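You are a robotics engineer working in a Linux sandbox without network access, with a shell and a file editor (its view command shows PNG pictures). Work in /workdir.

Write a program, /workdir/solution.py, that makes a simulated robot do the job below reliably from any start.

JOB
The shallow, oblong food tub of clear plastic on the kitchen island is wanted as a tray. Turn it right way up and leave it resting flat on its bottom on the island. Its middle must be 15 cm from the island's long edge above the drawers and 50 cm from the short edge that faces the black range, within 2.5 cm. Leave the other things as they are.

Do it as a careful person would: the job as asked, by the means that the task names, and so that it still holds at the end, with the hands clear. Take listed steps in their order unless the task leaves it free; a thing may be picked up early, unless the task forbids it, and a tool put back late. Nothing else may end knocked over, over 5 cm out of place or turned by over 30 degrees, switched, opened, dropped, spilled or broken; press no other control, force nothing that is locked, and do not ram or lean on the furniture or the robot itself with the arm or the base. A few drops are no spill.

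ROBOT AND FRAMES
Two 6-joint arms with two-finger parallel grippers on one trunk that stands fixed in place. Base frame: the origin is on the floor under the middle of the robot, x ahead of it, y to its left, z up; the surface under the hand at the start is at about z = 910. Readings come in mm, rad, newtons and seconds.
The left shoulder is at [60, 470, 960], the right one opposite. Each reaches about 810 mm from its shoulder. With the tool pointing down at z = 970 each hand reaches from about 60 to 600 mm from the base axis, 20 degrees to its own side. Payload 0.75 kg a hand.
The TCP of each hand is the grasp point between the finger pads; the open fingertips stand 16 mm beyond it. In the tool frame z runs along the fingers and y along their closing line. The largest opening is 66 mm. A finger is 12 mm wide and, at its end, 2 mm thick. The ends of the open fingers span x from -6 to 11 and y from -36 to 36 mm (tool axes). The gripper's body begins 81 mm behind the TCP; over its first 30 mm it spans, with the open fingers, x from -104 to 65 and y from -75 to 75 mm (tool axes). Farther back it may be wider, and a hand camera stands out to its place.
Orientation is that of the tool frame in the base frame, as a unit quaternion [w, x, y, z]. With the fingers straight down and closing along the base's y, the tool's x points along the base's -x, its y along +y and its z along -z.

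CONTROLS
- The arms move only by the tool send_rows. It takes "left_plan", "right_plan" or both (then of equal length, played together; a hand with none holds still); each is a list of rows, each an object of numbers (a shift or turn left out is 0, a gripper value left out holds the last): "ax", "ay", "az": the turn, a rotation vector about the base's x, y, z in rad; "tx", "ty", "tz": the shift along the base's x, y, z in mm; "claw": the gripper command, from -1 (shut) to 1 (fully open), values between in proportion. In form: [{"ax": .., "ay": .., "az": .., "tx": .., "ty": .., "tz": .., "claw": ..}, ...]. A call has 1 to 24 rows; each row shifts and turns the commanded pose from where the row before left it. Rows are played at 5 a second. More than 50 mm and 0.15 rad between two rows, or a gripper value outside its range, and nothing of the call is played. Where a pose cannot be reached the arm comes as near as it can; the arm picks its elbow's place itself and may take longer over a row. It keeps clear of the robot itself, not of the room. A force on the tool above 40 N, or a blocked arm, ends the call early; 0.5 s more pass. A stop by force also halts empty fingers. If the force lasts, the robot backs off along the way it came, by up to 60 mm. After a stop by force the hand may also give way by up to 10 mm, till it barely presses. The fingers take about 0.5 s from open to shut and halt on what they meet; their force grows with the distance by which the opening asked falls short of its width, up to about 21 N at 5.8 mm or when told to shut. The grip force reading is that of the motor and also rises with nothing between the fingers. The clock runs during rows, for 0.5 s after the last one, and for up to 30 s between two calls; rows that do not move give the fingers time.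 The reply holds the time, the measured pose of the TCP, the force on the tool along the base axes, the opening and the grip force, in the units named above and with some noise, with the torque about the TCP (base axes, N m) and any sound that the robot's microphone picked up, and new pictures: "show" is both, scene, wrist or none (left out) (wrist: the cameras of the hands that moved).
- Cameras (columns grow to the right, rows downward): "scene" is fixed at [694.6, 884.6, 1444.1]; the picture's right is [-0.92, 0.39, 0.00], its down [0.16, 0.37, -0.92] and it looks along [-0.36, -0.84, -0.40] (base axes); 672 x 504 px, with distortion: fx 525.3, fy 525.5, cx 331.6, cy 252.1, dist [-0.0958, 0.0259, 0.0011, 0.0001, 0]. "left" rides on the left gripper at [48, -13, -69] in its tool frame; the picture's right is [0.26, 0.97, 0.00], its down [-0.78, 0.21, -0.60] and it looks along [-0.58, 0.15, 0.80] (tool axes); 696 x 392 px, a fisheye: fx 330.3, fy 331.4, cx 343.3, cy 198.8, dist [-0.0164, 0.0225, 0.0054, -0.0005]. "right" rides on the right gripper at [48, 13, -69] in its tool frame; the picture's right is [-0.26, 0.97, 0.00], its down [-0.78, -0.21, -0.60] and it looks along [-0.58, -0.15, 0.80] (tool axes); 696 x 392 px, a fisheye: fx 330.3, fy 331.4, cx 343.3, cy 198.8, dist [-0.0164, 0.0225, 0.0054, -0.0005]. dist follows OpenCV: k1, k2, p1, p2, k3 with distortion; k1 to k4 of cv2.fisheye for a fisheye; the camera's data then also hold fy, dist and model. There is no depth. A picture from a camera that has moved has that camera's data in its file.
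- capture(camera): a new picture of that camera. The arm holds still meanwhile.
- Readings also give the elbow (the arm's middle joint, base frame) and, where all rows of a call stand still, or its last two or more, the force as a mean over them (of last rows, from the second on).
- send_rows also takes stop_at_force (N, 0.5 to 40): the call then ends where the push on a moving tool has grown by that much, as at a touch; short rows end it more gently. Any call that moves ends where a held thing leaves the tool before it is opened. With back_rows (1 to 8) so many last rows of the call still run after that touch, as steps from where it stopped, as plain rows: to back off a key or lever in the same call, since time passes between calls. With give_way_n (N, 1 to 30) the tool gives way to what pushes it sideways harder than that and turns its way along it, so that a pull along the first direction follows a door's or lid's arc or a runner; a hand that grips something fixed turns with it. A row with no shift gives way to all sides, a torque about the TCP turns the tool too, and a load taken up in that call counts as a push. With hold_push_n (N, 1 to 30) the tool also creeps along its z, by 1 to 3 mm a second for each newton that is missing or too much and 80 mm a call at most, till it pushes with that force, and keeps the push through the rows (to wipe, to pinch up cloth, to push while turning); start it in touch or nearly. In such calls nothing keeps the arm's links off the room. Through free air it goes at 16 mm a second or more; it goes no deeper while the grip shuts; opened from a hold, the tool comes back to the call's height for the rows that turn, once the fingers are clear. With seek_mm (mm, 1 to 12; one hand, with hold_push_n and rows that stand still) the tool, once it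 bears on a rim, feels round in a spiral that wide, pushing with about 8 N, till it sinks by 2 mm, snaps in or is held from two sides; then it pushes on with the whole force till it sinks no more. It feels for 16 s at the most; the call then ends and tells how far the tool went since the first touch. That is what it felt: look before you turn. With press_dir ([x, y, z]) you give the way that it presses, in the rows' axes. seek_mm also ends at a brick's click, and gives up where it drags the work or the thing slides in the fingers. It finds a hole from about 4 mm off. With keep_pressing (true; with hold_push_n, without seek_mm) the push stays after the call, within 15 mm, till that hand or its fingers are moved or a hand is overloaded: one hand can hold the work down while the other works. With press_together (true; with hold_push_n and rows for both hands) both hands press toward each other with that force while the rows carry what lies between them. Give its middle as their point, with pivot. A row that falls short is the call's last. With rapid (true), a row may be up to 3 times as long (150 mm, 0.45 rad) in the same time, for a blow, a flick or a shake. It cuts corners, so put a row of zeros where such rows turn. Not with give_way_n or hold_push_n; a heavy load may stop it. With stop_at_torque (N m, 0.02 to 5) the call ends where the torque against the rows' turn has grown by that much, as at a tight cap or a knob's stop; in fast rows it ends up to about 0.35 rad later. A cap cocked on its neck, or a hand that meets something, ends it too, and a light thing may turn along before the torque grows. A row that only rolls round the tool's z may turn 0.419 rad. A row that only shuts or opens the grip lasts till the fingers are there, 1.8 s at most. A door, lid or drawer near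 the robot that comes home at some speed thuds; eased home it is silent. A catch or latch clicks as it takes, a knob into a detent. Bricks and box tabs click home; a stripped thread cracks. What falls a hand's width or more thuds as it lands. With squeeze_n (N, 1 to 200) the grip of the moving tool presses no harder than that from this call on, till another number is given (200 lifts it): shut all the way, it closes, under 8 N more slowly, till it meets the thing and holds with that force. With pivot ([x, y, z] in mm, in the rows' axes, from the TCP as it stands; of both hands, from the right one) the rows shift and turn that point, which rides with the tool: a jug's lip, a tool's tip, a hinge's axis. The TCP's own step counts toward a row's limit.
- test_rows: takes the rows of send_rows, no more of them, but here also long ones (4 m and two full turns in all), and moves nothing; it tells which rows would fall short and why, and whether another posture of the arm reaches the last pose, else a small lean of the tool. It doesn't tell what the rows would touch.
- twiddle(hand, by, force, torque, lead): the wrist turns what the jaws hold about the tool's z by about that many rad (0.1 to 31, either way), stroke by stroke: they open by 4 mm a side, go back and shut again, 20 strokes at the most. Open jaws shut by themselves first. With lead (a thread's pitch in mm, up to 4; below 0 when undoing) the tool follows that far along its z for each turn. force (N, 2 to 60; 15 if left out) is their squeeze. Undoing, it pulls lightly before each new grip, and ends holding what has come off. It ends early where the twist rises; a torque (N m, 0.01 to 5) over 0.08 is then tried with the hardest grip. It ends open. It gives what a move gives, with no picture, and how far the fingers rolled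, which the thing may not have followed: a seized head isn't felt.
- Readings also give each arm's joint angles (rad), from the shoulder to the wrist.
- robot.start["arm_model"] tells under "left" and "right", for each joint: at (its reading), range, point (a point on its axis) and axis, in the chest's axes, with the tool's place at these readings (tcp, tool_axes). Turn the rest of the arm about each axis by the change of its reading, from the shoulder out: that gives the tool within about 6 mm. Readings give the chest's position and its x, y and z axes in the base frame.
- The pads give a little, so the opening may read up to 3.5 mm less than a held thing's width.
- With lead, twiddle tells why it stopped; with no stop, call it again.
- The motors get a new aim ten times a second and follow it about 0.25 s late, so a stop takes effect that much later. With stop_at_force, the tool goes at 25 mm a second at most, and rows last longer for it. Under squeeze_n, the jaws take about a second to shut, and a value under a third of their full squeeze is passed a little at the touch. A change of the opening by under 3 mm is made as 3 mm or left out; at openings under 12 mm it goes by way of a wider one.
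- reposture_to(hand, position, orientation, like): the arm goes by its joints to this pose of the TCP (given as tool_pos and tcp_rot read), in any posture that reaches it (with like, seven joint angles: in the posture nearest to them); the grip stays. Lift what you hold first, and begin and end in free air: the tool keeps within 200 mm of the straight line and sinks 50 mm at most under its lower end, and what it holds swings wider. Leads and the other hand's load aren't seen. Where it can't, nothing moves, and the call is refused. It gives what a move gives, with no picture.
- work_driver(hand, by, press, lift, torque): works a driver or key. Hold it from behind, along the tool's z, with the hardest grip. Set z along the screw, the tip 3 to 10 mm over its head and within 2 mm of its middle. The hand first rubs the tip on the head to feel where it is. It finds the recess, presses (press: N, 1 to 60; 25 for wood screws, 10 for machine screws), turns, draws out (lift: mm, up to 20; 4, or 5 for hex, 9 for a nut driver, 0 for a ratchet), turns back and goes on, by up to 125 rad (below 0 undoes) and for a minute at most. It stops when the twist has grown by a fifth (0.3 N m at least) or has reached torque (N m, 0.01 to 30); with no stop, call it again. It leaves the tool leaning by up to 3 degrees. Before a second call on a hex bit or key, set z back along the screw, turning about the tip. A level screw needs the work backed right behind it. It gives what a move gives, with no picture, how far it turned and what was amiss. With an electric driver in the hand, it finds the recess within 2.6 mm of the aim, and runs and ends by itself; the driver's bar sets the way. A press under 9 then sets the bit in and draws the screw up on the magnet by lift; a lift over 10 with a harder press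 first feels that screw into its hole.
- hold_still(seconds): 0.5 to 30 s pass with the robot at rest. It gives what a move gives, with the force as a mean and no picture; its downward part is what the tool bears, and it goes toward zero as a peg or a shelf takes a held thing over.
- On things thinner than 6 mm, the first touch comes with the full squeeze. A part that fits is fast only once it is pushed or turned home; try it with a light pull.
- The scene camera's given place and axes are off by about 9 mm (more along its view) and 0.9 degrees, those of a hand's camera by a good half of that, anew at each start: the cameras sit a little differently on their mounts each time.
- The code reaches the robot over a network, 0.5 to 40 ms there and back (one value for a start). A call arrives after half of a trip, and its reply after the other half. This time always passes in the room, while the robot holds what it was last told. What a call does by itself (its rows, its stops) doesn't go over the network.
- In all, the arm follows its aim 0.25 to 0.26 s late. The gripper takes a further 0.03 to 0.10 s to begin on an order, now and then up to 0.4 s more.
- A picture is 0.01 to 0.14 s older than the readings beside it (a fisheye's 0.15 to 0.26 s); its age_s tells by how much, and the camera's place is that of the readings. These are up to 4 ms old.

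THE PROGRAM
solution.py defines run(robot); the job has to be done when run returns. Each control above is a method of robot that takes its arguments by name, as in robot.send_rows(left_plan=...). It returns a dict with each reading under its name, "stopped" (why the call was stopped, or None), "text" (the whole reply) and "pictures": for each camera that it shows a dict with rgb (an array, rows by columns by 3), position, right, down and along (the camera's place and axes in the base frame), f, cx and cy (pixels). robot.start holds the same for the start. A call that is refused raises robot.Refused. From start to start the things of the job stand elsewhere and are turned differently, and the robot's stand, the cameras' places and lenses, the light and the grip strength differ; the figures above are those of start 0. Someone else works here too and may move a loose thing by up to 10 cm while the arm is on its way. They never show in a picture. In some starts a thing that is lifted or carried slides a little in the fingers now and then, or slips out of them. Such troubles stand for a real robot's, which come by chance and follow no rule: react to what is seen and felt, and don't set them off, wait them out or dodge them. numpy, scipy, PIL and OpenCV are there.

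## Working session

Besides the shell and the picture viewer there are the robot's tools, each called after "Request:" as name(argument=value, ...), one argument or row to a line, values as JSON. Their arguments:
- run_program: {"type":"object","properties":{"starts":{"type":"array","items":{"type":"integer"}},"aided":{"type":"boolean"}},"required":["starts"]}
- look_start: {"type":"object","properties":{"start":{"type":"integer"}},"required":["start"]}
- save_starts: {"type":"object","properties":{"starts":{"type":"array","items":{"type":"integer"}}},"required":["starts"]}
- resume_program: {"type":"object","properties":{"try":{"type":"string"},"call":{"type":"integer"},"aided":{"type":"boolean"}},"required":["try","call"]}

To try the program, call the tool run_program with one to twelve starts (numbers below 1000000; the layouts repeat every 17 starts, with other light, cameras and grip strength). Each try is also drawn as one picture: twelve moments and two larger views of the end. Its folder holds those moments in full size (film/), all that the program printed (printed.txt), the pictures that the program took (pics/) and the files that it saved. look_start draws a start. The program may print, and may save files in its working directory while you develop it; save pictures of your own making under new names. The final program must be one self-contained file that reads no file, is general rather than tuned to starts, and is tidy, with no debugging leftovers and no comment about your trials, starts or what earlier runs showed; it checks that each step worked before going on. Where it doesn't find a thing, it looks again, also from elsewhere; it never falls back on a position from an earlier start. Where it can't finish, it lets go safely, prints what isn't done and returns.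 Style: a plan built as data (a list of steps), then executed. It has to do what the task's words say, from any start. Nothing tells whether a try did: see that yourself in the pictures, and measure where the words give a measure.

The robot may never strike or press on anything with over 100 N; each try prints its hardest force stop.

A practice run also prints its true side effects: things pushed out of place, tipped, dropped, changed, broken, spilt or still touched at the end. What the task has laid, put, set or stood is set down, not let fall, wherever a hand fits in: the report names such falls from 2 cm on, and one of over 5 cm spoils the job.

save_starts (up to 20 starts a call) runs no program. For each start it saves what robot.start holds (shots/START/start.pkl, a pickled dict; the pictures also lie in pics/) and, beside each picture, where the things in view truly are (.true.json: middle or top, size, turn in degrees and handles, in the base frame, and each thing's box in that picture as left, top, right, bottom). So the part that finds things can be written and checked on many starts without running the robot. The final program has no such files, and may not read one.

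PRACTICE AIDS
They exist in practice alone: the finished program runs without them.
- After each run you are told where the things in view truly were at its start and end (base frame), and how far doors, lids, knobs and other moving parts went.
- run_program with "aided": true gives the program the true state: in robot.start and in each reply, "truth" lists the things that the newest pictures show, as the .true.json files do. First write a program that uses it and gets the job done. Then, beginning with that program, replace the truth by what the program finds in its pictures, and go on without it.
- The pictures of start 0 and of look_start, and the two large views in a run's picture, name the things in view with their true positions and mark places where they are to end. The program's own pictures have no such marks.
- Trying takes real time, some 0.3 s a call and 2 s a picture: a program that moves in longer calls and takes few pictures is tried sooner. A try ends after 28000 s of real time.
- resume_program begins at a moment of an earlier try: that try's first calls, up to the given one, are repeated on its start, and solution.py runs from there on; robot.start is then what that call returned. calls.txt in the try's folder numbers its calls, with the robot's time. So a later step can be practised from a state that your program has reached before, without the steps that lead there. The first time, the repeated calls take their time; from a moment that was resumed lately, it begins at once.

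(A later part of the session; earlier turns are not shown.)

View /tmp/side020.png

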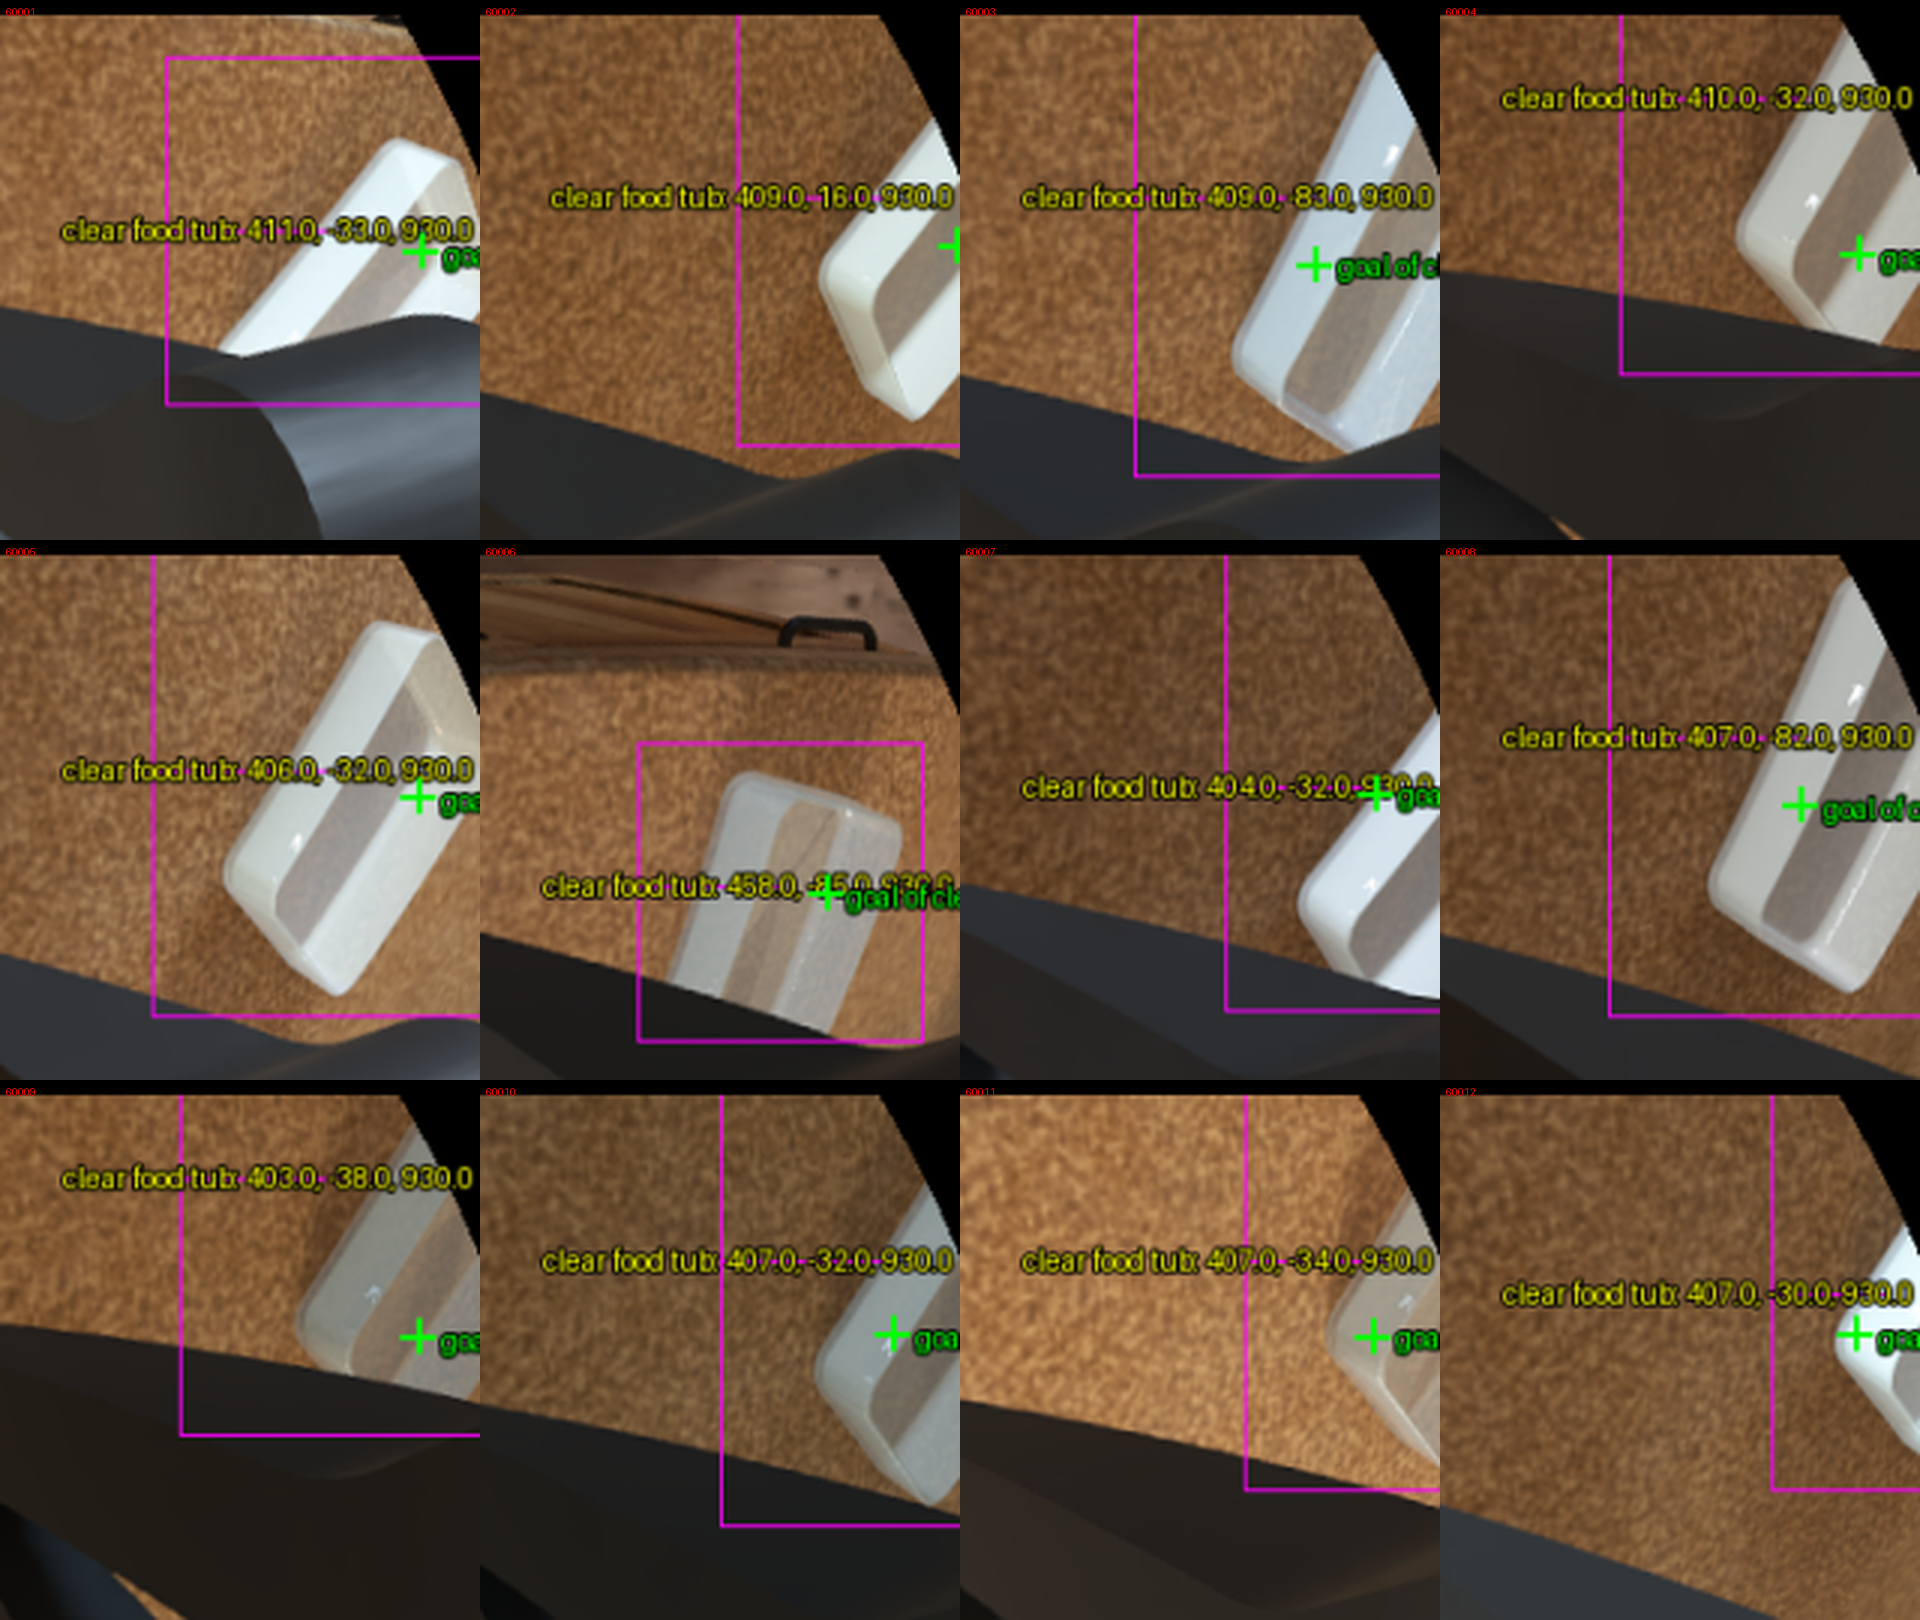

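View /tmp/side020b.png

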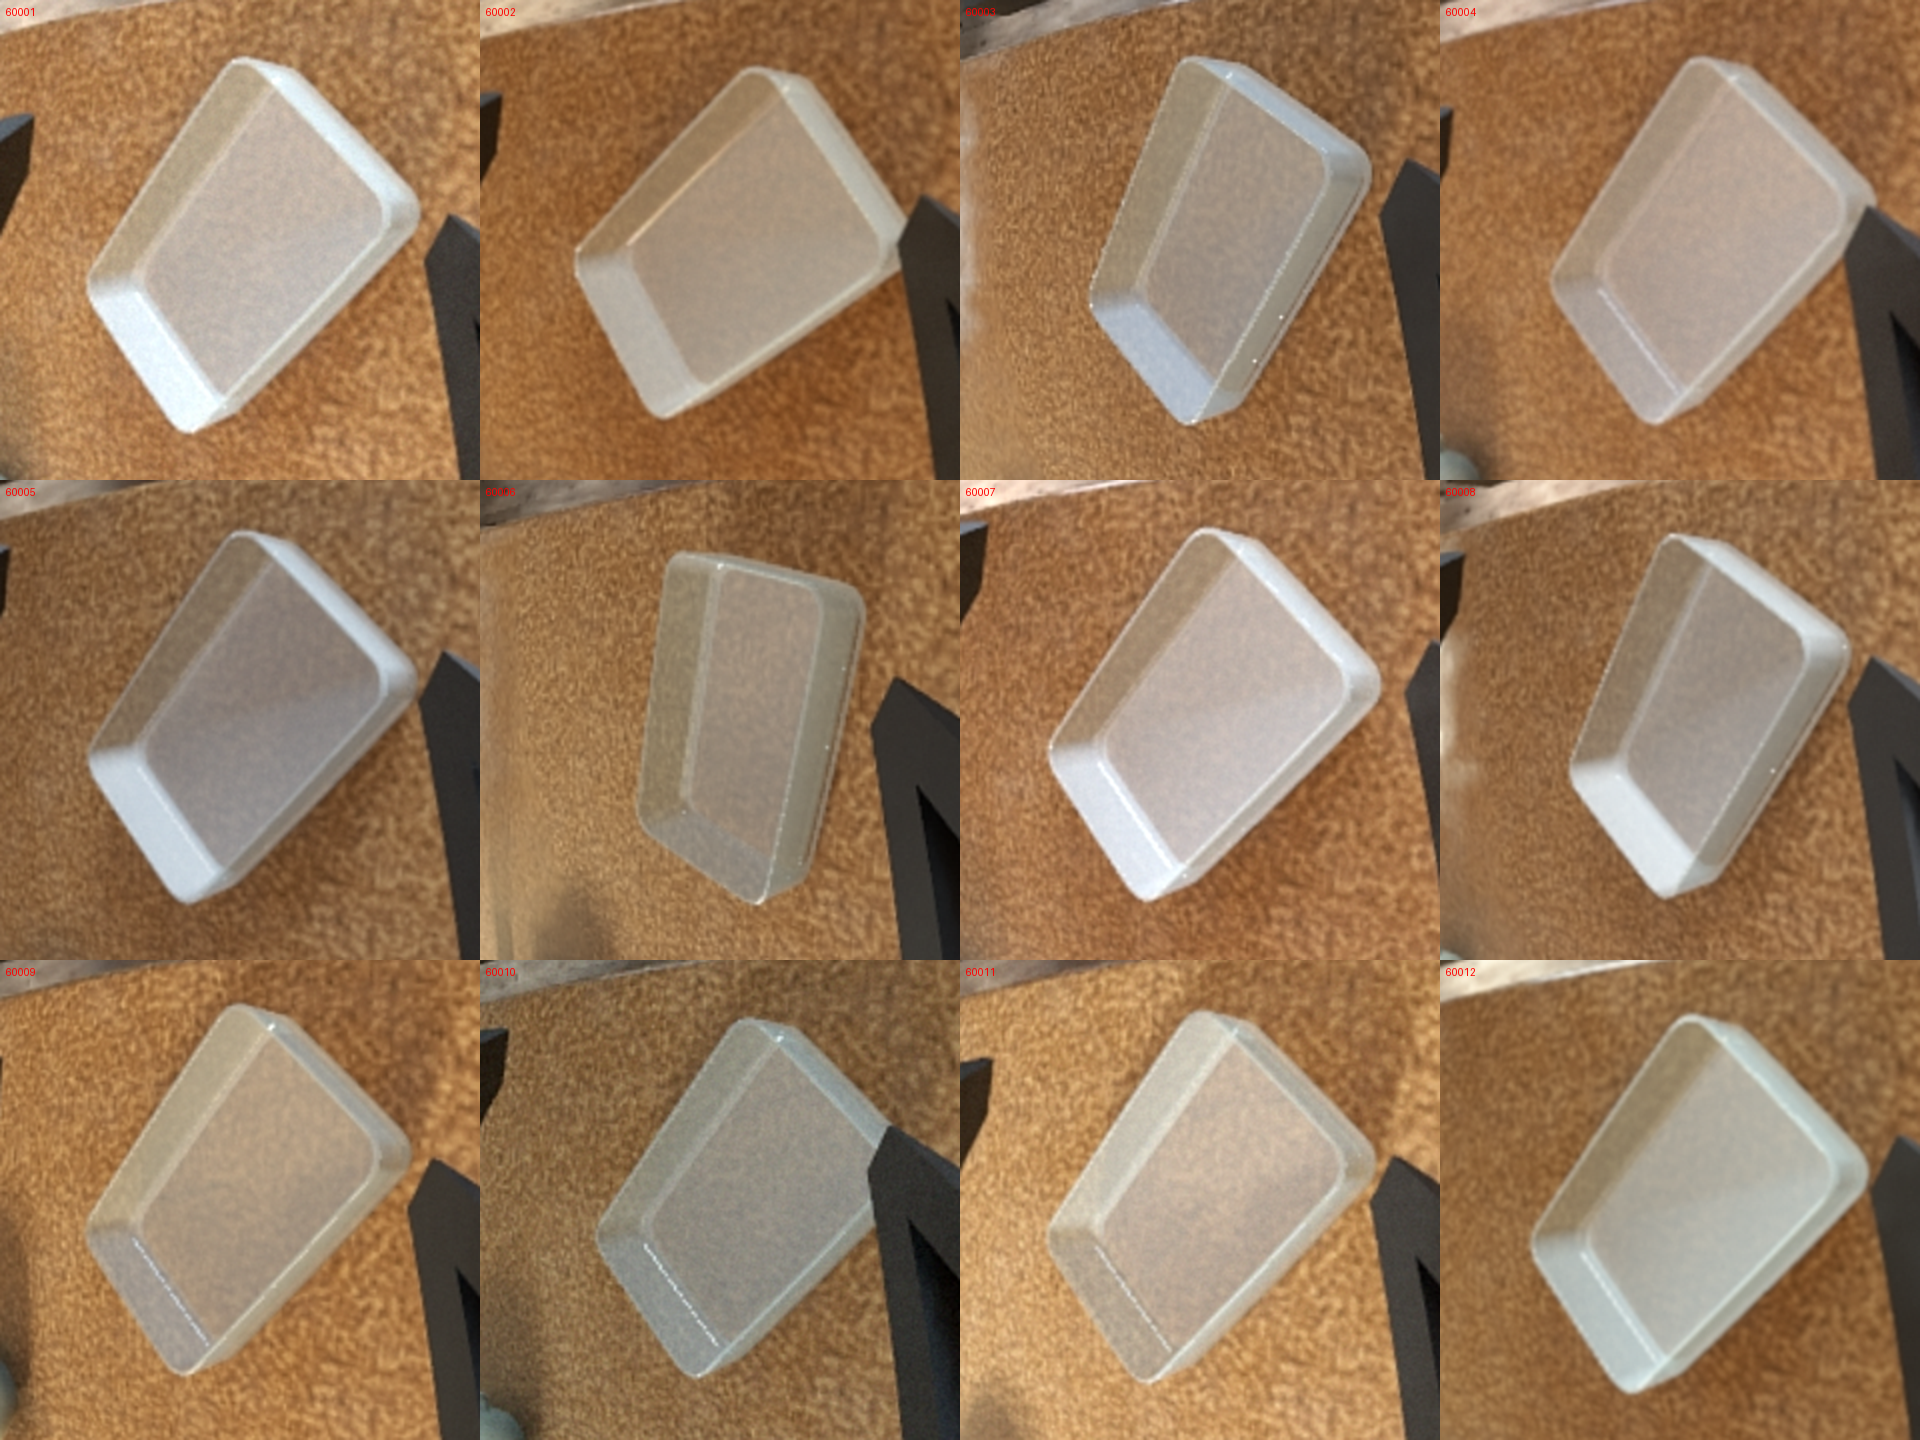

